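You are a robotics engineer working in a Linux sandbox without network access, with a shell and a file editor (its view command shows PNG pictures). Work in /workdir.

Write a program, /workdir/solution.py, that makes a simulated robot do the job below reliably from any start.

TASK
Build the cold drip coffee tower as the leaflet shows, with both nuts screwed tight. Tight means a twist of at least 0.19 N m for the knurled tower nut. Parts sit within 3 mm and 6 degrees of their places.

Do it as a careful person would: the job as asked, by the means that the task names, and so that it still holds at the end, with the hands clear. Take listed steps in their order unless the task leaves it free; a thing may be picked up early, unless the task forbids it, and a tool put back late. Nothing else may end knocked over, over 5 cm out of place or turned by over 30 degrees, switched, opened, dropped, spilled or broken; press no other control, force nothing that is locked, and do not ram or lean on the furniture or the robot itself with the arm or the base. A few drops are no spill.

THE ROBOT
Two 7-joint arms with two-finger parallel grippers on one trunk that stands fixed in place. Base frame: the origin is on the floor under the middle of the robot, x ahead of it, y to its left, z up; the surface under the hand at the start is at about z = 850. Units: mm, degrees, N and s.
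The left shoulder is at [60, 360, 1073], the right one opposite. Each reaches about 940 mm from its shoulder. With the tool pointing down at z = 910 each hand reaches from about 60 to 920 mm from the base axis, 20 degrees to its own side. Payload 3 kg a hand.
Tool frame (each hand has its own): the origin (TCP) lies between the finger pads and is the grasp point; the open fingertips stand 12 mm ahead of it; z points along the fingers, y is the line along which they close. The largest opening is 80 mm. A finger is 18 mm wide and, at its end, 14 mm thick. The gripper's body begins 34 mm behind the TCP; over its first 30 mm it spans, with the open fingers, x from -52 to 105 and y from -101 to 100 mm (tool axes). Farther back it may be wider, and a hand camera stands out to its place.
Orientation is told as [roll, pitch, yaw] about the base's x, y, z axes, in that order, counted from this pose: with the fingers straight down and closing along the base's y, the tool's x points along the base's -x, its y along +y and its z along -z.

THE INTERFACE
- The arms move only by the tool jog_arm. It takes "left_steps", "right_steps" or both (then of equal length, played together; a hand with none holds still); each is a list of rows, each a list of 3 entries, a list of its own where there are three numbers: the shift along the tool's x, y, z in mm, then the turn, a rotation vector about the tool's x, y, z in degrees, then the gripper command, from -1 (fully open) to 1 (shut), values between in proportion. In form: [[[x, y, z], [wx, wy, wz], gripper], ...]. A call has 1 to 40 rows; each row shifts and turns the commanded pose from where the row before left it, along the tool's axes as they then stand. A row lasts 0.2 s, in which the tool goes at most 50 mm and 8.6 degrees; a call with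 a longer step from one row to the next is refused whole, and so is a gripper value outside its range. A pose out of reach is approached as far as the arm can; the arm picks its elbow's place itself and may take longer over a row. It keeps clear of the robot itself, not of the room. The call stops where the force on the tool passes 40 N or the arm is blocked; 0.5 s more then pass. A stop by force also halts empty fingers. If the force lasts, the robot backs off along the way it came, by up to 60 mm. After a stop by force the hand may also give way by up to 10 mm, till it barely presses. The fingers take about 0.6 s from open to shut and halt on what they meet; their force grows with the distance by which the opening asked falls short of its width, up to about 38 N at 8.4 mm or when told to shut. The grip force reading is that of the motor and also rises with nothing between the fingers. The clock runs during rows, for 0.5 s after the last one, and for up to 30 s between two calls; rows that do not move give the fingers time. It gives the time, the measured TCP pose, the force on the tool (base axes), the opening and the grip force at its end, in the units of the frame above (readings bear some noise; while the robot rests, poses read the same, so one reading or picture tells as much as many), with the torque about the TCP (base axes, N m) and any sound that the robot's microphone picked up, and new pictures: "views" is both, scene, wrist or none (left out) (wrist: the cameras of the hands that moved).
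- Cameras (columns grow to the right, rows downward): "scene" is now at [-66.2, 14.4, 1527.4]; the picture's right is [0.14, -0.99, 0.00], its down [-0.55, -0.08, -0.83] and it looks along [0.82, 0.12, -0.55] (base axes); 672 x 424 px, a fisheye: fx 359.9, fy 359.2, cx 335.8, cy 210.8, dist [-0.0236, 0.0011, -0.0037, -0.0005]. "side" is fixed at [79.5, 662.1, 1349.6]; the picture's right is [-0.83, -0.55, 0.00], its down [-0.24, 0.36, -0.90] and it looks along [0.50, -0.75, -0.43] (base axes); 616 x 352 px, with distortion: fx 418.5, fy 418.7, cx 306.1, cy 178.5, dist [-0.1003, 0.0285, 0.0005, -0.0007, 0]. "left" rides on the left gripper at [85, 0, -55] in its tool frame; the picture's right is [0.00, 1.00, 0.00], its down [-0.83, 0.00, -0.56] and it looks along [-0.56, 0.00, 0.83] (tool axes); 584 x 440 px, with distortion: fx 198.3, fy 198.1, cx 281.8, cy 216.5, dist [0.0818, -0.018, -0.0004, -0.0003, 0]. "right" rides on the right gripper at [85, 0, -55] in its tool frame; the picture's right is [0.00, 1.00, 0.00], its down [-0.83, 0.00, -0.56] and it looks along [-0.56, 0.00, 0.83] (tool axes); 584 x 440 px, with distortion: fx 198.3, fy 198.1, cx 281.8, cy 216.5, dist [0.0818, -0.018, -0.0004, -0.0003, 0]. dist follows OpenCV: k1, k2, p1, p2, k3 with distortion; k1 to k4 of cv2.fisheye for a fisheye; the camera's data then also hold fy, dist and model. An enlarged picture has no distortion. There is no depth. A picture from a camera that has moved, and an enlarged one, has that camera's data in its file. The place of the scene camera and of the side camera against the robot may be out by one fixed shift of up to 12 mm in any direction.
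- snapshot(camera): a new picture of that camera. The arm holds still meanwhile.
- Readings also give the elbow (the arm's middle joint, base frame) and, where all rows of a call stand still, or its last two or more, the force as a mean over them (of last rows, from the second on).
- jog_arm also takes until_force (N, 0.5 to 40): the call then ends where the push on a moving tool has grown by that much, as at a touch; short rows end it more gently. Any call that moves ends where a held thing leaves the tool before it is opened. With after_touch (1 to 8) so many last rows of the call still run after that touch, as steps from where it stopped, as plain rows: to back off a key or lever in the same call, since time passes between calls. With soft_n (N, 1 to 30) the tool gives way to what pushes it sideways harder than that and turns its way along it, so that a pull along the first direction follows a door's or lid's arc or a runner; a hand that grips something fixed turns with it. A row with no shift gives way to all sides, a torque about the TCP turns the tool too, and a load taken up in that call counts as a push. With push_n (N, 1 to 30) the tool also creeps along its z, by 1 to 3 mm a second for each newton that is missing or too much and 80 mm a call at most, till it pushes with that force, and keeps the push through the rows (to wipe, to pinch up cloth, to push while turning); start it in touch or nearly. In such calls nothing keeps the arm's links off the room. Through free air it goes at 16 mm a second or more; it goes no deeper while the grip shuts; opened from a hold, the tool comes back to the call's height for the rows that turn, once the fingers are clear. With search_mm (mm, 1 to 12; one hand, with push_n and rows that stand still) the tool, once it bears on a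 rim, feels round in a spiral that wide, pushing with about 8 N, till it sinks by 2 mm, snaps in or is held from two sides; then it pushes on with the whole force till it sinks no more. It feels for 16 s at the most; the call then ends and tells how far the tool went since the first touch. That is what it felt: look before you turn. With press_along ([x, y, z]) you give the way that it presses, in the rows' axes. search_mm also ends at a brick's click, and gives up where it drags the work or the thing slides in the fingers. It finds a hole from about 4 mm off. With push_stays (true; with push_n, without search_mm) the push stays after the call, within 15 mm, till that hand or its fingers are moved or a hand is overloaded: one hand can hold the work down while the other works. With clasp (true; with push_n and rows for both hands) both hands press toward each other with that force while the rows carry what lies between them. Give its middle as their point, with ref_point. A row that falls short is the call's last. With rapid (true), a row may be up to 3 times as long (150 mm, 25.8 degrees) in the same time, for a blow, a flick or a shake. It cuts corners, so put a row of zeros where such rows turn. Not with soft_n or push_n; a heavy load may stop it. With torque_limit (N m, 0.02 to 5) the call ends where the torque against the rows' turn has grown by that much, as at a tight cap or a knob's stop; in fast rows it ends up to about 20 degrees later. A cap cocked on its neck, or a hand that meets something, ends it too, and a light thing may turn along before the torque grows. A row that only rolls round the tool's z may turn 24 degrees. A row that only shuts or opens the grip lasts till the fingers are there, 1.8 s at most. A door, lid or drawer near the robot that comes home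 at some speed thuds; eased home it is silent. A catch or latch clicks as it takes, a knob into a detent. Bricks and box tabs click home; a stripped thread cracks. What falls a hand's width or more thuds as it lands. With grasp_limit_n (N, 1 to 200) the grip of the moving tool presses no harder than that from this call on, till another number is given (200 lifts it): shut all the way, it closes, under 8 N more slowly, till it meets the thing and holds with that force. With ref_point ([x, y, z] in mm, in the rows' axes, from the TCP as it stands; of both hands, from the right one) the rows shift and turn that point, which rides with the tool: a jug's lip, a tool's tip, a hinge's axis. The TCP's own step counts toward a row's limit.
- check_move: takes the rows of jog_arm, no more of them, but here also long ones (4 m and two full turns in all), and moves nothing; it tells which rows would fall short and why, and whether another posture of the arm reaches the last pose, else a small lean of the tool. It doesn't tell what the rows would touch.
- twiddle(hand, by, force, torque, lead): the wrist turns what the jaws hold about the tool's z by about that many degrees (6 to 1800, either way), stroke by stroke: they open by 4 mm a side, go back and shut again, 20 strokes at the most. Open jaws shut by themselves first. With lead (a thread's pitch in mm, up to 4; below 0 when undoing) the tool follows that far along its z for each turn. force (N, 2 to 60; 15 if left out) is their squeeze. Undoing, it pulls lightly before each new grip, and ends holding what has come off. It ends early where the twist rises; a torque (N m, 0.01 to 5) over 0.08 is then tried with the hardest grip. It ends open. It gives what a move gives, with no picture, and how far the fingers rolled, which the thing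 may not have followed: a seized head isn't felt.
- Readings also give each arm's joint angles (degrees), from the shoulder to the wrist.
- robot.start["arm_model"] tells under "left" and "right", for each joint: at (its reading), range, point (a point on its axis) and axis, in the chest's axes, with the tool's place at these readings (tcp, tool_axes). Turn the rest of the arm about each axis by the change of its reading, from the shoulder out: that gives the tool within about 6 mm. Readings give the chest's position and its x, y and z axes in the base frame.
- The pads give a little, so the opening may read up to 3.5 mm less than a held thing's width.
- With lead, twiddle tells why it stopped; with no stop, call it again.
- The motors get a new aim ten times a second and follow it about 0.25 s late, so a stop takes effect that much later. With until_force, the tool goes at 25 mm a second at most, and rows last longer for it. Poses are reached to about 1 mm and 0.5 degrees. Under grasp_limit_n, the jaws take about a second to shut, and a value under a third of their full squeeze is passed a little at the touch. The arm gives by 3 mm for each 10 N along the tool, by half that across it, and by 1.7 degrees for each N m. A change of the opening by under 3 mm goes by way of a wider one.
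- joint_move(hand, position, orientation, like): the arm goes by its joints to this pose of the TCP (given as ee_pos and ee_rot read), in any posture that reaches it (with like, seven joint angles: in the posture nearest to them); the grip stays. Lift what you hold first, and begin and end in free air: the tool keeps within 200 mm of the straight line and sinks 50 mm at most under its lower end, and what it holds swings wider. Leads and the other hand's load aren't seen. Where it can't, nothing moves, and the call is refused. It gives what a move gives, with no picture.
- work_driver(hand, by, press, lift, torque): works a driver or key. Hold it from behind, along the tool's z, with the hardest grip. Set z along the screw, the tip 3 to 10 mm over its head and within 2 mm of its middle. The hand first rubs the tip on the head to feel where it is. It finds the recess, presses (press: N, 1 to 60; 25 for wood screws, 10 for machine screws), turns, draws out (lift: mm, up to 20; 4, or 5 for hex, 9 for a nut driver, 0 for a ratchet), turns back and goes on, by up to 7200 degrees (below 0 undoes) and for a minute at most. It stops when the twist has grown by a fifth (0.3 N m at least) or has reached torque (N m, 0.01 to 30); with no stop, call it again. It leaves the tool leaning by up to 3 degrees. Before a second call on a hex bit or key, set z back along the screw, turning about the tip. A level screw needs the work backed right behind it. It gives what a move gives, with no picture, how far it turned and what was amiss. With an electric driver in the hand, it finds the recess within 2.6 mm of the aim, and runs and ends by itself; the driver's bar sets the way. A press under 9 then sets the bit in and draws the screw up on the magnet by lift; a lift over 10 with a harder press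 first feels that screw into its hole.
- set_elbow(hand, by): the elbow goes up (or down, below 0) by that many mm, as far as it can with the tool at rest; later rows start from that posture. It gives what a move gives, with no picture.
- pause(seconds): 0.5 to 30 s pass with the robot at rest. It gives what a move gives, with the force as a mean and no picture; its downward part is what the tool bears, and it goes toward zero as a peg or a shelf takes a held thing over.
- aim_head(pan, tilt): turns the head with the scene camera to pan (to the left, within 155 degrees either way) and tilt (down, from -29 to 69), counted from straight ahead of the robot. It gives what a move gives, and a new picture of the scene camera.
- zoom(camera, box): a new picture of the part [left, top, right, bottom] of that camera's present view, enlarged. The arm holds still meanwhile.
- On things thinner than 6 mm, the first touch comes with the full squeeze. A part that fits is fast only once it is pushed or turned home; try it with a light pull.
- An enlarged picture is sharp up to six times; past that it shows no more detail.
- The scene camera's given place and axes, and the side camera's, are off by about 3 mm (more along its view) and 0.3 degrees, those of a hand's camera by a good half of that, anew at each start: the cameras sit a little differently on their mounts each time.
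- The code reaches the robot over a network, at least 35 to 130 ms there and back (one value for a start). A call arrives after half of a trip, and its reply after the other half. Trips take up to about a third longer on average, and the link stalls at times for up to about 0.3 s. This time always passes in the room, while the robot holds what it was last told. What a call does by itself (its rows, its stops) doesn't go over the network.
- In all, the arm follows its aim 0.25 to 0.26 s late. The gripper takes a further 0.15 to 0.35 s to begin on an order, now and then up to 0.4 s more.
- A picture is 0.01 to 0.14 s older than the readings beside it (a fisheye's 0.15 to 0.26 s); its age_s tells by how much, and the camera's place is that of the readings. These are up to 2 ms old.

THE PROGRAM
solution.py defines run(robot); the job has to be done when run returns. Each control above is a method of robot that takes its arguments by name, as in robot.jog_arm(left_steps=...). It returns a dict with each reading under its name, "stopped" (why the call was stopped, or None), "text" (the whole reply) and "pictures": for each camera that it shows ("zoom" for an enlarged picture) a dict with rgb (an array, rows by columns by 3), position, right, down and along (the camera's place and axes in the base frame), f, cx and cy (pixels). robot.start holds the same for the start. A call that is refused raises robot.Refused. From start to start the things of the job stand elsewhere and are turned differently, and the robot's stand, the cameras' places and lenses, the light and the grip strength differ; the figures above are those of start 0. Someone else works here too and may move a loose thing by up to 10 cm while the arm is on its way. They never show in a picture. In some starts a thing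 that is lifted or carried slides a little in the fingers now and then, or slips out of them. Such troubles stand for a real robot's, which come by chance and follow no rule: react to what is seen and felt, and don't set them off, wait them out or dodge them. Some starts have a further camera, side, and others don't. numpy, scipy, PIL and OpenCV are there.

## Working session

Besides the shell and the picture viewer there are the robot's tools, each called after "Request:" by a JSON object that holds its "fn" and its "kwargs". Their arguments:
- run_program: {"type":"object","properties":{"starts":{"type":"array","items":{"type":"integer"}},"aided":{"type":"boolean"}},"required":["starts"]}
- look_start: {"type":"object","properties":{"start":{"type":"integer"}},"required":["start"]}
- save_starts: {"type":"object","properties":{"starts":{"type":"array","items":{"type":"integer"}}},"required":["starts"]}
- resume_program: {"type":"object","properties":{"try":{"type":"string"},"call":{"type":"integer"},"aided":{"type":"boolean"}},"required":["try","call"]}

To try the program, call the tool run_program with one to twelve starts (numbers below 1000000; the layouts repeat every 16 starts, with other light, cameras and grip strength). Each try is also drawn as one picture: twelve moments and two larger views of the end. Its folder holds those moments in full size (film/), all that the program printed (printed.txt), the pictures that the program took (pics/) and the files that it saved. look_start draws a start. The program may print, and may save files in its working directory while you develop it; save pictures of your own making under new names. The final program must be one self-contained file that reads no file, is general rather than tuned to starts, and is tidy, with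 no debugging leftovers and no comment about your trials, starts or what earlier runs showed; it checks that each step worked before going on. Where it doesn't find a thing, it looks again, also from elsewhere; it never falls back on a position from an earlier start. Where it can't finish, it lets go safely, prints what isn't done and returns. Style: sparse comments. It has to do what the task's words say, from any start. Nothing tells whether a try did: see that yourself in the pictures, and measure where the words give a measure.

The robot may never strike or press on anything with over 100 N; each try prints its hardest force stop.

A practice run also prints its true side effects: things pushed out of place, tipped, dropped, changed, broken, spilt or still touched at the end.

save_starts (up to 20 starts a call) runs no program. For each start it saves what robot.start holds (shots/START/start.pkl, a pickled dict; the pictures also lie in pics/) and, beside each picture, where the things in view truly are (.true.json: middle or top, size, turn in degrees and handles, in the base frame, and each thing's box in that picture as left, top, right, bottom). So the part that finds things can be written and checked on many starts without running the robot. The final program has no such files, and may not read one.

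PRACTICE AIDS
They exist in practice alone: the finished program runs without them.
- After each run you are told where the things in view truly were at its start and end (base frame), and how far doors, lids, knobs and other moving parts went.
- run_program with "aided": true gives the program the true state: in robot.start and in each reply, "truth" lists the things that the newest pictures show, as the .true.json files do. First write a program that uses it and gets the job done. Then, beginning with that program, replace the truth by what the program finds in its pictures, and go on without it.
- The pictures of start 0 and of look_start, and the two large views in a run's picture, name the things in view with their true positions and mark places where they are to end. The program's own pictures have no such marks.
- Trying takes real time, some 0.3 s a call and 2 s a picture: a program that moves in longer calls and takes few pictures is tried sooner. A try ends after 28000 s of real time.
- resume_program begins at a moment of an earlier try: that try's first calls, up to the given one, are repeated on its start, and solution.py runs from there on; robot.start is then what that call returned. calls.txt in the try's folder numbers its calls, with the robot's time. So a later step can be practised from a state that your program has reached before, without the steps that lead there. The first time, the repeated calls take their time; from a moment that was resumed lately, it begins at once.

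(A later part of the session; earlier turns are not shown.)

```bash
cd /workdir; pkill -f t10.py; ls; ls src dev data runs; wc -l src/*; ls /tmp/*.pkl 2>/dev/null | head -40
```

```text
data
dev
keep
pics
runs
shots
solution.py
src
start0
data:
c0.pkl
c1.pkl
c10.pkl
c12.pkl
c13.pkl
c2.pkl
c3.pkl
c4.pkl
c5.pkl
c6.pkl
c7.pkl
c8.pkl
c9.pkl
cal.pkl

dev:
ba.py
base0.py
both.sh
collect.py
dims.py
off.py
rect.py
sheet.py
t1.py
t10.py
t2.py
t3.py
t4.py
t5.py
t6.py
t7.py
t8.py
t9.py

runs:
002_start0
003_start0
004_start0
005_start0
006_start0
006_start11
007_start0
008_start0
009_start1
009_start10
009_start12
009_start13
009_start2
009_start3
009_start4
009_start5
009_start6
009_start7
009_start8
009_start9

src:
10_geometry.py
20_chain.py
30_shapes.py
40_vision.py
45_find.py
50_arm.py
60_plan.py
70_job.py
  106 src/10_geometry.py
  127 src/20_chain.py
  203 src/30_shapes.py
  255 src/40_vision.py
  191 src/45_find.py
   90 src/50_arm.py
  243 src/60_plan.py
  358 src/70_job.py
 1573 total
/tmp/v0.pkl
/tmp/v1.pkl
/tmp/v10.pkl
/tmp/v12.pkl
/tmp/v13.pkl
/tmp/v2.pkl
/tmp/v3.pkl
/tmp/v4.pkl
/tmp/v5.pkl
/tmp/v6.pkl
/tmp/v7.pkl
/tmp/v8.pkl
/tmp/v9.pkl
/tmp/w0.pkl
/tmp/w1.pkl
/tmp/w10.pkl
/tmp/w12.pkl
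/tmp/w13.pkl
/tmp/w2.pkl
/tmp/w3.pkl
/tmp/w4.pkl
/tmp/w5.pkl
/tmp/w6.pkl
/tmp/w7.pkl
/tmp/w8.pkl
/tmp/w9.pkl
```

```bash
cd /workdir; cat src/10_geometry.py src/20_chain.py src/30_shapes.py
```

```text
"""Builds the cold drip coffee tower. Units: mm, degrees, N. Poses are 4x4 matrices in the base frame."""
import itertools
from dataclasses import dataclass
from functools import cache, cached_property

import cv2
import numpy as np
from scipy.spatial import cKDTree
from scipy.spatial.transform import Rotation

X, Y, Z = np.eye(3)
COUNTER = 850
WORK_AREA = (270, -620), (1020, 620)


class Trouble(Exception):
    """A step did not work out."""


# ---------------------------------------------------------------- geometry

def unit(v):
    v = np.asarray(v, float)
    return v / np.maximum(np.linalg.norm(v, axis=-1, keepdims=True), 1e-12)


def norm(v):
    return np.linalg.norm(v, axis=-1)


def pose(p=(0, 0, 0), rot=None):
    T = np.eye(4)
    T[:3, 3] = p
    if rot is not None:
        T[:3, :3] = rot
    return T


def shift(x=0.0, y=0.0, z=0.0):
    return pose((x, y, z))


def turn(rotvec):
    return pose(rot=cv2.Rodrigues(np.radians(np.asarray(rotvec, float)))[0])


def rotvec(T):
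    return Rotation.from_matrix(T[..., :3, :3]).as_rotvec(degrees=True)


def inv(T):
    return np.linalg.inv(T)


def apply(T, points):
    return np.asarray(points, float) @ T[:3, :3].T + T[:3, 3]


def blend(A, B, s):
    T = turn(s * rotvec(B @ inv(A))) @ A
    T[:3, 3] = (1 - s) * A[:3, 3] + s * B[:3, 3]
    return T


def wrap(angle, period=360):
    return (angle + period / 2) % period - period / 2


def heading(v):
    return np.degrees(np.arctan2(v[..., 1], v[..., 0]))


def lean(T):
    return np.degrees(np.arccos(np.clip(T[..., 2, 2], -1, 1)))


def circle(n):
    a = np.arange(n) * 2 * np.pi / n
    return np.stack([np.cos(a), np.sin(a), 0 * a], -1)


def corners(lo, hi):
    return np.array(list(itertools.product(*zip(lo, hi))), float)


def align(a, b):
    """The least turn that takes direction a to b."""
    axis = np.cross(a, b)
    return turn(unit(axis) * np.degrees(np.arctan2(norm(axis), np.dot(a, b))))


def about(point, T):
    return pose(point) @ T @ pose(-np.asarray(point))


def thinned(points, grain):
    return points[np.unique(np.floor(points[:, :3] / grain) @ (1, 1e3, 1e6), return_index=True)[1]]


def as_balls(points, radius=0):
    return np.column_stack([points, np.full(len(points), float(radius))])


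DOWN = pose(rot=np.diag([-1.0, 1.0, -1.0]))


# ---------------------------------------------------------------- the arm's shape and kinematics

HAND_BODY = np.array([
    [[-21, -102, -118], [21, 102, -34]], [[-29, -45, -115], [29, 45, -75]], [[-53, -17, -85], [-20, 17, -45]],
    [[74, -14, -89], [112, 14, -51]], [[20, -7, -102], [85, 7, -68]], [[-26, -92, -157], [26, 92, -113]]], float)
CAMERA_MOUNT = shift(85, 0, -55) @ turn(-34.216 * Y) @ turn(90 * Z)


def hand_boxes(width):
    """Boxes (low and high corner, tool frame) of the hand; the first two are the pads."""
    boxes = []
    for half, y0, y1, z0, z1 in ((9, 0, 14.5, -6, 12), (10, 9, 21, -16, -6), (10.5, 11, 26.5, -34, -16)):
        y0, y1 = y0 + width / 2, y1 + width / 2
        boxes += [[[-half, y0, z0], [half, y1, z1]], [[-half, -y1, z0], [half, -y0, z1]]]
    return np.concatenate([boxes, HAND_BODY])


def hand_gap(tools, boxes, balls):
    """Least distance from the hand, at each tool pose, to the balls (x, y, z, radius)."""
    gaps = np.full(len(tools), 99.0)
    mid, half = boxes.mean(1).astype('f'), (np.ptp(boxes, axis=1) / 2).astype('f')
    for i, T in enumerate(tools):
        p = ((balls[:, :3] - T[:3, 3]) @ T[:3, :3]).astype('f')
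        near = (np.abs(p - (30, 0, -140)) < np.add((120, 135, 190), balls[:, 3:])).all(1)
        if near.any():
            p, radius = p[near], balls[near, 3]
            d = np.abs(p[:, None] - mid) - half
            d = (norm(np.maximum(d, 0)) + np.minimum(d.max(-1), 0)).min(1)
            wrist = np.hypot(np.maximum(norm(p[:, :2]) - 45, 0), np.maximum(np.abs(p[:, 2] + 201) - 89, 0))
            gaps[i] = min(99, (np.minimum(d, wrist) - radius).min())
    return gaps


def segment_gap(a, b, points):
    """Distances (segments by points) from the segments a-b to the points."""
    ab = b - a
    rel = points[None] - a[:, None]
    s = np.clip(np.einsum('nmk,nk->nm', rel, ab) / (ab * ab).sum(1)[:, None], 0, 1)
    return norm(rel - s[..., None] * ab[:, None])


class Chain:
    """Kinematics of one arm, for many postures at once."""

    def __init__(self, start, side):
        model, chest = start['arm_model'][side], pose(start['chest position'], np.transpose(start['chest axes']))
        self.at = np.array(model['at'])
        self.low, self.high = np.transpose(model['range'])
        self.points = apply(chest, model['point'])
        self.axes = unit(model['axis']) @ chest[:3, :3].T
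        self.tool = chest @ pose(model['tcp'], Rotation.from_matrix(np.transpose(model['tool_axes'])).as_matrix())
        self.inward = 1 if side == 'right' else -1

    def forward(self, q):
        rot, origin = np.tile(np.eye(3), (len(q), 1, 1)), np.zeros((len(q), 3))
        points, axes = [], []
        for point, axis, angle in zip(self.points, self.axes, np.radians(q - self.at).T[..., None, None]):
            points.append(rot @ point + origin)
            axes.append(rot @ axis)
            K = np.cross(np.eye(3), axis)
            rot = rot @ (np.eye(3) + np.sin(angle) * K + (1 - np.cos(angle)) * (K @ K))
            origin = points[-1] - rot @ point
        T = np.tile(np.eye(4), (len(q), 1, 1))
        T[:, :3, :3], T[:, :3, 3] = rot, origin
        return T @ self.tool, np.stack(points, 1), np.stack(axes, 1)

    def solve(self, q, goals, rounds=12):
        """The postures that least joint motion leads to from q, and whether they reach the goals."""
        q, miss = np.array(q, float), np.zeros(len(q))
        todo = np.arange(len(q))
        for _ in range(rounds):
            T, points, axes = self.forward(q[todo])
            spin = np.radians(rotvec(goals[todo, :3, :3] @ T[:, :3, :3].transpose(0, 2, 1)))
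            error = np.hstack([(goals[todo, :3, 3] - T[:, :3, 3]) / 400, spin])
            J = np.concatenate([np.cross(axes, T[:, None, :3, 3] - points) / 400, axes], 2)
            step = (J @ np.linalg.solve(J.transpose(0, 2, 1) @ J + 1e-3 * np.eye(6), error[..., None]))[..., 0]
            q[todo] += np.degrees(step / np.maximum(1, np.abs(step).max(1, keepdims=True) / 0.5))
            miss[todo] = norm(error)
            todo = todo[miss[todo] > 1e-3]
            if not len(todo):
                break
        return q, miss < 3e-3

    def slack(self, q):
        """Degrees left before a joint's end or a stretched elbow."""
        return np.minimum(np.minimum(q - self.low, self.high - q).min(-1), 2 * (q[..., 3] - 36))

    def postures(self, goals, swings=(0, 45, 85, -40)):
        """Postures with the elbow at several heights: the index of the goal that each reaches, and its joints."""
        index = np.repeat(np.arange(len(goals)), len(swings))
        swing = np.tile(swings, len(goals))
        wrists = goals[index, :3, 3] - 207 * goals[index, :3, 2] - self.points[0]
        q = np.tile([0.0, 15, 0, 95, 0, 75, 0], (len(index), 1))
        q[:, 0] = self.inward * heading(wrists)
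        q += swing[:, None] * np.array([-0.7, 0, 1, 0, -0.4, 0, 0]) + np.abs(swing)[:, None] * np.eye(7)[1] * 0.3
        T, _, axes = self.forward(q)
        roll = heading(np.einsum('nki,nk->ni', T[:, :3, :3], goals[index, :3, 0]))
        q[:, 6] += roll * np.sign((axes[:, 6] * T[:, :3, 2]).sum(1))
        q, reached = self.solve(q, goals[index], 25)
        middle = (self.low + self.high) / 2
        q = middle + wrap(q - middle)
        good = reached & (self.slack(q) > 8)
        return index[good], q[good]

    def links(self, q):
        """The arm above the hand as capsules (ends and radius)."""
        _, points, axes = self.forward(q)
        shoulder, elbow, wrist = points[:, 1], points[:, 3], points[:, 5]
        fore = axes[:, 4] * np.sign((axes[:, 4] * (wrist - elbow)).sum(1, keepdims=True))
        side = axes[:, 5] * self.inward
        return [(shoulder, elbow, 72), (elbow - 55 * axes[:, 3], elbow + 55 * axes[:, 3], 62),
                (wrist - 384 * fore, wrist - 225 * fore, 58), (wrist - 220 * fore + 45 * side, wrist + 80 * side, 50),
                (wrist - 12 * side, wrist + 85 * side, 57)]

    def arm_gap(self, q, balls, floor):
        gap = np.full(len(q), 99.0)
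        for a, b, radius in self.links(q)[1:]:
            gap = np.minimum(gap, np.minimum(a[:, 2], b[:, 2]) - radius - floor)
            ends = np.vstack([a, b])
            reach = radius + 40 + balls[:, 3:]
            near = balls[((balls[:, :3] > ends.min(0) - reach) & (balls[:, :3] < ends.max(0) + reach)).all(1)]
            for i in range(0, len(q) if len(near) else 0, 200):
                d = segment_gap(a[i:i + 200], b[i:i + 200], near[:, :3]) - near[:, 3] - radius
                gap[i:i + 200] = np.minimum(gap[i:i + 200], d.min(1))
        return gap


# ---------------------------------------------------------------- shapes of the parts

def along_polygon(polygon, step):
    """Evenly spread points on a closed polygon, and its direction at each."""
    sides = np.roll(polygon, -1, 0) - polygon
    ends = np.cumsum(norm(sides))
    count = max(8, int(ends[-1] / step))
    s = (np.arange(count) + 0.5) * ends[-1] / count
    i = np.searchsorted(ends, s)
    return polygon[i] + sides[i] - unit(sides[i]) * (ends[i] - s)[:, None], unit(sides[i])


def raised(points, z):
    return np.column_stack([points, np.full(len(points), float(z))])


class Stencil:
    """A filled polygon with holes, shrunk a little so that its own edge doesn't count as inside."""

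    def __init__(self, polygons):
        self.low = polygons[0].min(0) - 1
        mask = np.zeros((5 * (polygons[0].max(0) + 1 - self.low)).astype(int)[::-1], np.uint8)
        cv2.fillPoly(mask, [np.rint(5 * (p - self.low)).astype(np.int32) for p in polygons], 1)
        self.mask = cv2.erode(mask, np.ones((3, 3))) > 0

    def covers(self, a, b):
        rows = np.clip(5 * (b - self.low[1]) + 0.5, 0, self.mask.shape[0] - 1).astype(int)
        columns = np.clip(5 * (a - self.low[0]) + 0.5, 0, self.mask.shape[1] - 1).astype(int)
        return self.mask[rows, columns]


class Turned:
    """A solid of revolution about z; the profile (radius, z) runs up the outside and down the inside."""

    def __init__(self, tone, *profile):
        self.tone, self.profile = tone, np.array(profile, float)
        self.stencil = Stencil([self.profile - (self.profile[:, :1] == 0) * [1, 0]])
        spots = np.vstack([self.profile, along_polygon(self.profile, 6)[0]])
        self.skin = np.vstack([r * circle(4 * int(1 + r / 3.5)) + z * Z for r, z in spots if r > 0])
        self.bounds = np.array([self.skin.min(0), self.skin.max(0)])

    def inside(self, p):
        return self.stencil.covers(np.hypot(p[..., 0], p[..., 1]), p[..., 2])

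    def edges(self, eye, step):
        points, tangents = [], []
        for (r, z), (r1, z1) in zip(self.profile, np.roll(self.profile, -1, 0)):
            if r > 0:
                ring = circle(max(10, int(2 * np.pi * r / step)))
                points.append(r * ring + z * Z)
                tangents.append(ring[:, [1, 0, 2]] * (-1, 1, 0))
            if abs(z1 - z) > 2.5 and r > 0:
                cosine = (r + (r1 - r) * (eye[2] - z) / (z1 - z)) / max(np.hypot(*eye[:2]), 1e-6)
                s = (np.arange(count := 1 + int(abs(z1 - z) / step))[:, None] + 0.5) / count
                for side in (-1, 1) if abs(cosine) < 1 else ():
                    angle = np.arctan2(eye[1], eye[0]) + side * np.arccos(cosine)
                    out = np.array([np.cos(angle), np.sin(angle), 0])
                    line = (r1 - r) * out + (z1 - z) * Z
                    points.append(r * out + z * Z + s * line)
                    tangents.append(np.tile(unit(line), (count, 1)))
        return np.vstack(points), np.vstack(tangents)


class Plate:
    """An outline with holes, drawn out from one height to another."""

    def __init__(self, tone, heights, *polygons):
        self.tone, self.heights, self.polygons = tone, heights, [np.array(p, float) for p in polygons]
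        self.stencil = Stencil(self.polygons)
        rim = self.edges(None, 5)[0]
        low, high = self.bounds = np.array([rim.min(0), rim.max(0)])
        grid = np.mgrid[low[0] + 3:high[0]:6, low[1] + 3:high[1]:6].reshape(2, -1)
        self.skin = np.vstack([rim, raised(grid.T[self.stencil.covers(*grid)], heights[1])])

    def inside(self, p):
        low, high = self.heights
        return self.stencil.covers(p[..., 0], p[..., 1]) & (p[..., 2] > low + 0.2) & (p[..., 2] < high - 0.2)

    def edges(self, eye, step):
        points, tangents = map(np.vstack, zip(*(along_polygon(p, step) for p in self.polygons)))
        return np.vstack([raised(points, z) for z in self.heights]), np.tile(raised(tangents, 0), (2, 1))


class Shape:
    """A rigid thing made of solids, each given alone or with its pose."""

    def __init__(self, *solids):
        self.solids = [s if isinstance(s, tuple) else (s, np.eye(4)) for s in solids]
        self.skin = np.vstack([apply(T, s.skin) for s, T in self.solids])
        self.tones = list(dict.fromkeys(s.tone for s, _ in self.solids))
        self.height, self.radius = self.skin[:, 2].max(), norm(self.skin[:, :2]).max()
        self.middle = self.height / 2 * Z
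        self.size = norm(self.skin - self.middle).max()

    def placed(self, T):
        return [(s, T @ own) for s, own in self.solids]

    def hides(self, points, eye):
        """Which of the points (own frame) it hides from the eye."""
        hidden = np.zeros(len(points), bool)
        for solid, T in self.solids:
            if solid.tone != 'glass':
                start, ray = apply(inv(T), points), unit(eye - points) @ T[:3, :3] + 1e-9
                a, b = (solid.bounds[:, None] - start) / ray
                enter, leave = np.maximum(np.minimum(a, b).max(1), 0.6), np.maximum(a, b).min(1)
                cut = (enter < leave) & ~hidden
                steps = np.linspace(enter[cut], leave[cut], 24, axis=1)[..., None]
                hidden[cut] = solid.inside(start[cut, None] + steps * ray[cut, None]).any(1)
        return hidden

    def edges(self, eye, step):
        """Points on the edges and outlines that the eye (own frame) sees, and their directions."""
        found = [(T, *s.edges(apply(inv(T), eye), step)) for s, T in self.solids]
        points = np.vstack([apply(T, p) for T, p, _ in found])
        tangents = np.vstack([t @ T[:3, :3].T for T, _, t in found])
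        shown = ~self.hides(points, eye)
        return points[shown], tangents[shown]


def arc(x, radius, first=0, last=345):
    a = np.radians(np.linspace(first, last, 1 + int((last - first) / 10)))
    return np.column_stack([x + radius * np.cos(a), radius * np.sin(a)])


def shelf(tone, hole):
    half = np.vstack([arc(ROD_X, 14, -90, 90), arc(0, 30, 27.8, 152.2)])
    return Shape(Plate(tone, (0, 10), np.vstack([half, -half]), arc(0, hole), arc(ROD_X, 4.8), arc(-ROD_X, 4.8)))


ROD_X, ROD_TOP, DECK, TRAY = 62, 257, 23, 8
ROD = Turned('steel', (0, DECK), (4, DECK), (4, ROD_TOP - 2.4), (2.9, ROD_TOP), (0, ROD_TOP))
BASE = Shape(Plate('black', (3.2, DECK - 0.5), np.array([(1, 1), (-1, 1), (-1, -1), (1, -1)]) * (84.85, 49.85)),
             Turned('brass', (30, DECK), (34, DECK), (34, 30), (31, 30), (30, 29)),
             (ROD, shift(ROD_X)), (ROD, shift(-ROD_X)))
NAME_PLATE = np.array([(x, -50, z) for x in range(-27, 28, 3) for z in (9, 13, 17)], float)
CARAFE = Shape(Turned('glass', (0, 0), (29, 0), (29, 72), (26, 72), (26, 4), (0, 4)))
FUNNEL = Shape(Turned('black', (5.3, 0), (25, 0), (25, 6), (29.4, 6), (29.4, 16), (5.3, 2)))
COLUMN = Shape(Turned('brass', (5.7, 0), (7.3, 0), (7.3, 100), (5.7, 100), (4.5, 98.8), (4.5, 1.2)))
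DARK_SHELF, PALE_SHELF = shelf('walnut', 16), shelf('beech', 7.5)
SHELF_RESTS = np.array([(x * side, y, 0) for x in range(36, 45, 2) for y in range(-25, 26, 2) for side in (1, -1)])
GLASS = Shape(Turned('glass', (3.5, 0), (15, 0), (15, 10), (25, 10), (25, 72), (22, 72), (22, 14), (3.5, 14)))
FILTER = Shape(Turned('cream', (0, 0), (21, 0), (21, 4), (0, 4)),
               Turned('steel', (0, 4), (2.5, 4), (2.5, 38.5), (6, 38.5), (6, 48), (5, 49), (0, 49)))
SPREADER = Shape(Turned('steel', (0, 0), (21, 0), (21, 6), (26.3, 6), (26.3, 16), (25.3, 16), (19.5, 6), (19.5, 1.2),
                        (0, 1.2)))
NUT = Shape(Turned('brass', (4.5, 0), (12.7, 0), (12.7, 16.5), (11, 18.5), (0, 18.5), (0, 16), (4.5, 16)))
VALVE_BODY = Shape(Turned('brass', (0, 0), (2, 0), (6.6, 8), (6.6, 24.5), (20, 24.5), (20, 33.5), (19, 34.5), (8, 34.5),
                          (8, 47), (7, 48), (0, 48)))
KNOB = Shape(Turned('black', (0, 0), (4.6, 0), (4.6, 9), (0, 9)))
KNOB_PLACE = shift(0, -26, 29.5) @ turn(90 * X)
VALVE = Shape(*VALVE_BODY.solids, *KNOB.placed(KNOB_PLACE))
BUNG = Shape(Turned('red', (8.5, 0.3), (13.8, 0.3), (13.8, 11.5), (8.5, 11.5)))
TANK = Shape(Turned('glass', (14.5, 0), (19, 0), (19, 12), (29, 12), (29, 38), (29, 58), (29, 78), (29, 92), (26, 92),
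                    (26, 16), (14.5, 16)))
LID = Shape(Turned('walnut', (0, 0), (25.3, 0), (25.3, 7), (29.5, 7), (29.5, 11), (27.5, 13), (0, 13)),
            Turned('brass', (0, 13), (7.7, 13), (7.7, 25.3), (6, 27), (0, 27)))
HOLDER = Shape(Turned('shade', (0, 0), (12.7, 0), (12.7, 25), (7.7, 25), (0, 25)))


@dataclass(eq=False)
class Kind:
    name: str
    shape: Shape
    usual: float  # the merit of a clear sighting
    grips: tuple  # width and height of the places to hold it, the best first
    leans: tuple = ()  # how it can lie when it has fallen over
    period: int = 0  # the turn after which it looks the same; 0 if it is round
    reversible: bool = False


KINDS = {kind.name: kind for kind in (
    Kind('base', BASE, 0.54, (), period=180),
    Kind('holder', HOLDER, 0.5, ()),
    Kind('carafe', CARAFE, 0.38, ((58, 61), (58, 66), (58, 38)), (90, 180)),
    Kind('funnel', FUNNEL, 0.54, ((58.8, 16.2), (58.8, 19), (58.8, 11), (58.8, 4)), (18, 180)),
    Kind('column', COLUMN, 0.53, ((14.6, 89), (14.6, 95), (14.6, 72)), (90,), reversible=True),
    Kind('dark shelf', DARK_SHELF, 0.5, ((60, 7), (60, 11)), period=180, reversible=True),
    Kind('pale shelf', PALE_SHELF, 0.6, ((60, 7), (60, 11)), period=180, reversible=True),
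    Kind('grounds glass', GLASS, 0.31, ((50, 61), (50, 66), (50, 38)), (90, 180)),
    Kind('filter', FILTER, 0.5, ((12, 48), (12, 44)), (109,)),
    Kind('spreader', SPREADER, 0.5, ((52.6, 16.2), (52.6, 19), (52.6, 11), (52.6, 4)), (18, 180)),
    Kind('nut', NUT, 0.56, ((25.4, 13), (25.4, 16), (25.4, 19), (25.4, 9), (25.4, 4)), (24, 90, 180)),
    Kind('valve', VALVE, 0.47, ((16, 45), (16, 48), (16, 50), (40, 32), (13.2, 13)), (28, 53, 131, 180), period=360),
    Kind('bung', BUNG, 0.62, ((27.6, 11), (27.6, 13.5), (27.6, 16), (27.6, 6)), (24, 90), reversible=True),
    Kind('tank', TANK, 0.27, ((58, 81), (58, 86), (58, 50)), (90, 180)),
    Kind('lid', LID, 0.5, ((15.4, 24), (15.4, 27.5), (59, 10)), (18, 147, 180)))}


@dataclass(eq=False)
class Part:
    kind: Kind
    pose: np.ndarray
    seat: np.ndarray = None  # its pose on the tower's base, once it is built in

    @property
    def middle(self):
        return apply(self.pose, self.kind.shape.middle)

    @property
    def skin(self):
        return apply(self.pose, self.kind.shape.skin)
```

```bash
cd /workdir; cat src/40_vision.py
```

```text
# ---------------------------------------------------------------- pictures

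# Ranges of lightness, warmth and greenness (log units, against the counter).
TONES = {'black': ((-4, -0.6), (-0.06, 0.2), (-0.09, 0.11)), 'steel': ((-1.25, 0.5), (0.035, 0.17), (-0.04, 0.06)),
         'cream': ((-0.4, 0.8), (0.09, 0.25), (0, 0.1)), 'glass': ((-1, 0.2), (-0.22, 0.08), (0.085, 0.3)),
         'walnut': ((-2.2, -0.4), (0.28, 0.85), (-0.2, 0.03)), 'beech': ((-0.9, 0.4), (0.45, 0.88), (0.09, 0.3)),
         'brass': ((-3, 0.6), (0.7, 4), (0.33, 3)), 'red': ((-2.2, 0.1), (0.7, 2), (-1.2, -0.25)),
         'tray': ((-1.4, -0.05), (-0.13, -0.025), (0.02, 0.085)), 'shade': ((-4, -0.85), (-0.7, -0.09), (-0.2, 0.4)),
         'counter': ((-0.8, 0.6), (-0.06, 0.045), (-0.035, 0.04)), 'sink': ((-1.3, -0.22), (0.05, 0.3), (-0.02, 0.12))}


def hues(rgb):
    r, g, b = np.moveaxis(np.log(cv2.GaussianBlur(rgb.astype('f'), (0, 0), 0.8) + 4), -1, 0)
    return np.dstack([(r + g + b) / 3, r - b, 2 * g - r - b])


def sample(image, uv):
    """The image at the pixels uv (..., 2); zero outside."""
    flat = np.zeros((-(-uv[..., 0].size // 1024) * 1024 or 1024, 2), 'f')
    flat[:uv[..., 0].size] = uv.reshape(-1, 2)
    values = cv2.remap(image, flat.reshape(-1, 1024, 2), None, cv2.INTER_LINEAR)
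    return values.reshape(len(flat), *image.shape[2:])[:uv[..., 0].size].reshape(uv.shape[:-1] + image.shape[2:])


class View:
    """A picture without distortion, with its camera's pose and the hand that is in it."""

    def __init__(self, rgb, camera, f, centre, tool, width, cast):
        self.rgb, self.camera, self.f, self.centre = rgb, camera, f, np.array(centre)
        self.tool, self.width, self.cast = tool, width, cast
        self.cache = {}

    @property
    def eye(self):
        return self.camera[:3, 3]

    def project(self, points):
        p = (points - self.eye) @ self.camera[:3, :3]
        return p[..., :2] / np.maximum(p[..., 2:], 1) * self.f + self.centre

    def scale(self, point):
        """Pixels per mm there."""
        return self.f / max((point - self.eye) @ self.camera[:3, 2], 20)

    def sees(self, points):
        """Which points are in the picture and not behind the hand."""
        shown = sample(self.filled, self.project(points)) > 0
        eye = apply(inv(self.tool), self.eye)
        rays = apply(inv(self.tool), points[shown]) - eye + 1e-9
        free = np.ones(len(rays), bool)
        for low, high in hand_boxes(self.width)[:7]:
            a, b = (low - eye) / rays, (high - eye) / rays
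            enter, leave = np.minimum(a, b).max(1), np.maximum(a, b).min(1)
            free &= (enter > leave) | (enter > 0.995) | (leave < 0)
        shown[shown] = free
        return shown

    @cached_property
    def filled(self):
        return cv2.erode(cv2.dilate(self.rgb.any(2).astype('B'), np.ones((5, 5))), np.ones((11, 11)), borderValue=0)

    @cached_property
    def colour(self):
        colour = hues(self.rgb)
        return colour - np.float32([np.percentile(colour[self.filled > 0][::7, 0], 80), *self.cast])

    def tone(self, name):
        if name not in self.cache:
            low, high = np.transpose(TONES[name])
            smooth = cv2.GaussianBlur(self.colour, (0, 0), 1.2)
            self.cache[name] = ((smooth > low) & (smooth < high)).all(2).astype('B')
        return self.cache[name]

    @cached_property
    def edges(self):
        """Edge strength (0 to 1 whatever the contrast) times the cosine and sine of twice the edge's angle."""
        r, g, b = np.moveaxis(self.rgb.astype('f') / 100, -1, 0)
        xx = yy = xy = 0
        for channel, blur in (((r + g + b) / 3, 0.8), (0.8 * (r - b), 1.1), (0.8 * (2 * g - r - b), 1.3)):
            dy, dx = np.gradient(cv2.GaussianBlur(channel, (0, 0), blur))
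            xx, yy, xy = xx + dx * dx, yy + dy * dy, xy + dx * dy
        slope = np.sqrt(xx + yy)
        ridge = np.maximum(slope - 0.7 * cv2.GaussianBlur(slope, (0, 0), 2.5), 0)
        grain = np.percentile(slope[self.filled > 0][::7], 30)
        strength = self.filled * ridge / (cv2.dilate(ridge, np.ones((5, 5))) + 1.2 * grain + 1e-3)
        return (np.dstack([xx - yy, 2 * xy]) * (strength / (xx + yy + 1e-12))[..., None]).astype('f')

    def soft_edges(self, pixels):
        level = int(np.clip(round(2 * np.log2(pixels)), 0, 8))
        if level not in self.cache:
            self.cache[level] = cv2.GaussianBlur(self.edges, (0, 0), 2 ** (level / 2)) * 2 ** (level / 2)
        return self.cache[level]


# ---------------------------------------------------------------- fitting shapes to pictures

FIXED = 0.01


def nudged(T, frame, twist):
    """T shifted and turned by the twist, about the frame's origin and along its axes."""
    return frame @ pose(twist[:3]) @ turn(twist[3:]) @ inv(frame) @ T


class Outline:
    """A shape's edges as one view should show them."""

    def __init__(self, shape, T, view, step, screens=()):
        points, tangents = shape.edges(apply(inv(T), view.eye), step)
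        points, tangents = apply(T, points), tangents @ T[:3, :3].T
        shown = view.sees(points)
        for other, at in screens:
            shown &= ~other.hides(apply(inv(at), points), apply(inv(at), view.eye))
        self.view, self.points, self.share = view, points[shown], shown.mean()
        self.uv = view.project(self.points)
        self.normals = unit(view.project(self.points + 0.1 * tangents[shown]) - self.uv)[:, ::-1] * (1, -1)
        nx, ny = self.normals.T
        self.doubled = np.column_stack([nx * nx - ny * ny, 2 * nx * ny]).astype('f')
        self.scale = view.scale(self.points.mean(0)) if shown.any() else 1

    def flow(self, frame):
        """Pixels moved (points by 2 by 6) per mm and degree of a twist."""
        axes = frame[:3, :3].T
        moves = np.concatenate([np.broadcast_to(axes, (len(self.points), 3, 3)),
                                np.radians(np.cross(axes, self.points[:, None] - frame[:3, 3]))], 1)
        return 10 * (self.view.project(self.points[:, None] + 0.1 * moves) - self.uv[:, None]).transpose(0, 2, 1)

    def evidence(self, offsets):
        field = sample(self.view.edges, self.uv[:, None] + offsets[:, None] * self.normals[:, None])
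        strength = norm(field) + 1e-6
        return strength * np.maximum((field * self.doubled[:, None]).sum(-1) / strength, 0) ** 4

    def support(self, slack=0.3):
        return self.evidence(np.linspace(-1, 1, 5) * (0.7 + slack * self.scale)).max(1, initial=0)


def outlines(shape, T, views, step, screens=()):
    middle = apply(T, shape.middle)
    near = [v for v in views if (np.abs(v.project(middle) - np.divide(v.rgb.shape[1::-1], 2))
                                 < np.divide(v.rgb.shape[1::-1], 2) + 1.5 * shape.size * v.scale(middle)).all()]
    return [o for o in (Outline(shape, T, v, step, screens) for v in near) if len(o.points) > 12]


def pull(lines, flows, reach, spread, offset):
    """The step of the unknowns that draws the outlines onto the edges within reach (mm)."""
    terms = []
    for line, flow in zip(lines, flows):
        width = max(reach * line.scale, 0.9)
        offsets = np.linspace(-3, 3, int(np.clip(6 * width, 11, 61))) * width
        terms.append((np.einsum('nk,nkj->nj', line.normals, flow), offsets, line.evidence(offsets) ** 2, width))
    stiffness = np.diag(1 / np.square(spread))
    step = np.zeros(len(spread))
    for _ in range(5):
        A, b = stiffness.copy(), -stiffness @ offset
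        for J, offsets, evidence, width in terms:
            weight = evidence * np.exp(-0.5 * ((offsets - (J @ step)[:, None]) / width) ** 2)
            target = weight @ offsets / (weight.sum(1) + 1e-9)
            trust = weight.max(1) / (weight.max(1) + 0.1) / (4 * width ** 2)
            A += (J.T * trust) @ J
            b += (J.T * trust) @ target
        step = np.linalg.solve(A, b)
    return step


def polish(shape, T, views, spread, frame=None, screens=(), reaches=(1.5, 0.8, 0.4, 0.2)):
    """The pose near T that fits best; spread is how far (mm and degrees along the frame's axes) T may be out."""
    frame = pose(apply(T, shape.middle)) if frame is None else frame
    twist = np.zeros(6)
    for reach in reaches:
        lines = outlines(shape, nudged(T, frame, twist), views, 1.2 + shape.size / 30, screens)
        twist += pull(lines, [line.flow(frame) for line in lines], reach, spread, twist)
    return nudged(T, frame, twist)


def seek(shape, T, views, spread, frame=None, screens=(), blurs=(2.5, 1.5, 0.8), tries=600):
    """A wider search by ever closer random trials. Gives the pose and a rough measure of its fit."""
    frame = pose(apply(T, shape.middle)) if frame is None else frame
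    random, twist, scatter, best = np.random.default_rng(0), np.zeros(6), np.array(spread, float), 0
    for blur in blurs:
        lines = outlines(shape, nudged(T, frame, twist), views, 3 + shape.size / 15, screens)
        if not lines:
            return T, 0
        flows = [line.flow(frame).reshape(-1, 6).T.astype('f') for line in lines]
        steps = np.zeros((1, 6))
        for _ in range(2):
            steps = np.vstack([steps, steps[random.integers(len(steps), size=tries // 2)]
                               + random.normal(size=(tries // 2, 6)) * scatter])
            fits = sum(sample(line.view.soft_edges(blur * line.scale),
                              line.uv.astype('f') + (steps.astype('f') @ flow).reshape(len(steps), -1, 2))
                       .reshape(len(steps), -1) @ line.doubled.ravel() for line, flow in zip(lines, flows))
            fits = fits / sum(len(line.points) for line in lines)
            order = np.argsort(0.003 * (((twist + steps) / spread) ** 2).sum(1) - fits)[:6]
            steps, best, scatter = steps[order], fits[order[0]], 0.62 * scatter
        twist += steps[0]
    return nudged(T, frame, twist), best


def edge_match(shape, T, views, screens=(), slack=0.3):
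    lines = outlines(shape, T, views, 1.2 + shape.size / 30, screens)
    if not lines:
        return 0
    return np.concatenate([line.support(slack) for line in lines]).mean() * min(1, 4 * sum(o.share for o in lines))


def tone_match(shape, T, views):
    """How well the shape's silhouette is filled with its own colours, and its surroundings are free of them."""
    middle, skin, grain = apply(T, shape.middle), apply(T, shape.skin), (shape.size + 9) / 24
    canvas = (np.dstack(np.mgrid[:49, :49]) - 24) * grain
    brush = cv2.getStructuringElement(cv2.MORPH_ELLIPSE, (2 * int(1 + 4 / grain) + 1,) * 2)
    inside, around = [np.zeros(20)], [np.zeros(20)]
    for view in views:
        along = unit(middle - view.eye)
        across = np.linalg.svd(along[None])[2][1:]
        rays = skin - view.eye
        dots = rays @ across.T * norm(middle - view.eye) / np.maximum(rays @ along, 1)[:, None] / grain + 24.5
        mask = np.zeros((49, 49), 'B')
        mask[tuple(np.clip(dots, 0, 48).astype(int).T)] = 1
        wide = cv2.dilate(mask, brush)
        mask, points = cv2.erode(wide, brush), middle + canvas @ across
        shown, own = view.sees(points), np.max([sample(view.tone(t), view.project(points)) for t in shape.tones], 0)
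        inside.append(own[shown & (mask > 0)])
        around.append(own[shown & (wide > cv2.dilate(mask, np.ones((3, 3))))])
    return np.concatenate(inside).mean() * (1 - np.concatenate(around).mean())


def top_view(views, level):
    """Pictures taken from one place, joined into one that looks straight down."""
    eye, grain = views[0].eye, 0.9
    low, high = np.array([230, eye[1] - 520]), np.array([1130, eye[1] + 520])
    x, y = np.mgrid[high[0]:low[0]:-grain, high[1]:low[1]:-grain]
    ground, joined = np.dstack([x, y, np.full_like(x, level)]), np.zeros(x.shape + (3,), 'f')
    for view in sorted(views, key=lambda v: v.f):
        uv = view.project(ground).astype('f')
        inside = cv2.remap(view.filled, uv, None, cv2.INTER_NEAREST) > 0
        tile = cv2.remap(view.rgb.astype('f'), uv, None, cv2.INTER_LINEAR) + 0.01
        shared = inside & (joined[..., 1] > 0)
        gain = np.median(joined[shared] / tile[shared]) if shared.sum() > 200 else 1
        joined[inside] = gain * tile[inside]
    camera = pose(eye, np.column_stack([-Y, -X, -Z]))
    return View(joined, camera, (eye[2] - level) / grain, (high - eye[:2])[::-1] / grain, views[0].tool,
                views[0].width, views[0].cast)


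def counter_cast(views):
    """Warmth and greenness of the counter: the commonest colour among the light pixels."""
    pixels = []
    for view in views:
        colour = cv2.blur(hues(view.rgb), (5, 5))[view.filled > 0][::11]
        pixels.append(colour[colour[:, 0] > np.percentile(colour[:, 0], 55), 1:])
    pixels = np.vstack(pixels)
    counts = np.histogram2d(*pixels.T, bins=120, range=[(-0.6, 0.6)] * 2)[0]
    cast = np.array(np.unravel_index(cv2.GaussianBlur(counts, (0, 0), 1.5).argmax(), counts.shape)) / 100 - 0.595
    return np.median(pixels[norm(pixels - cast) < 0.04], 0)
```

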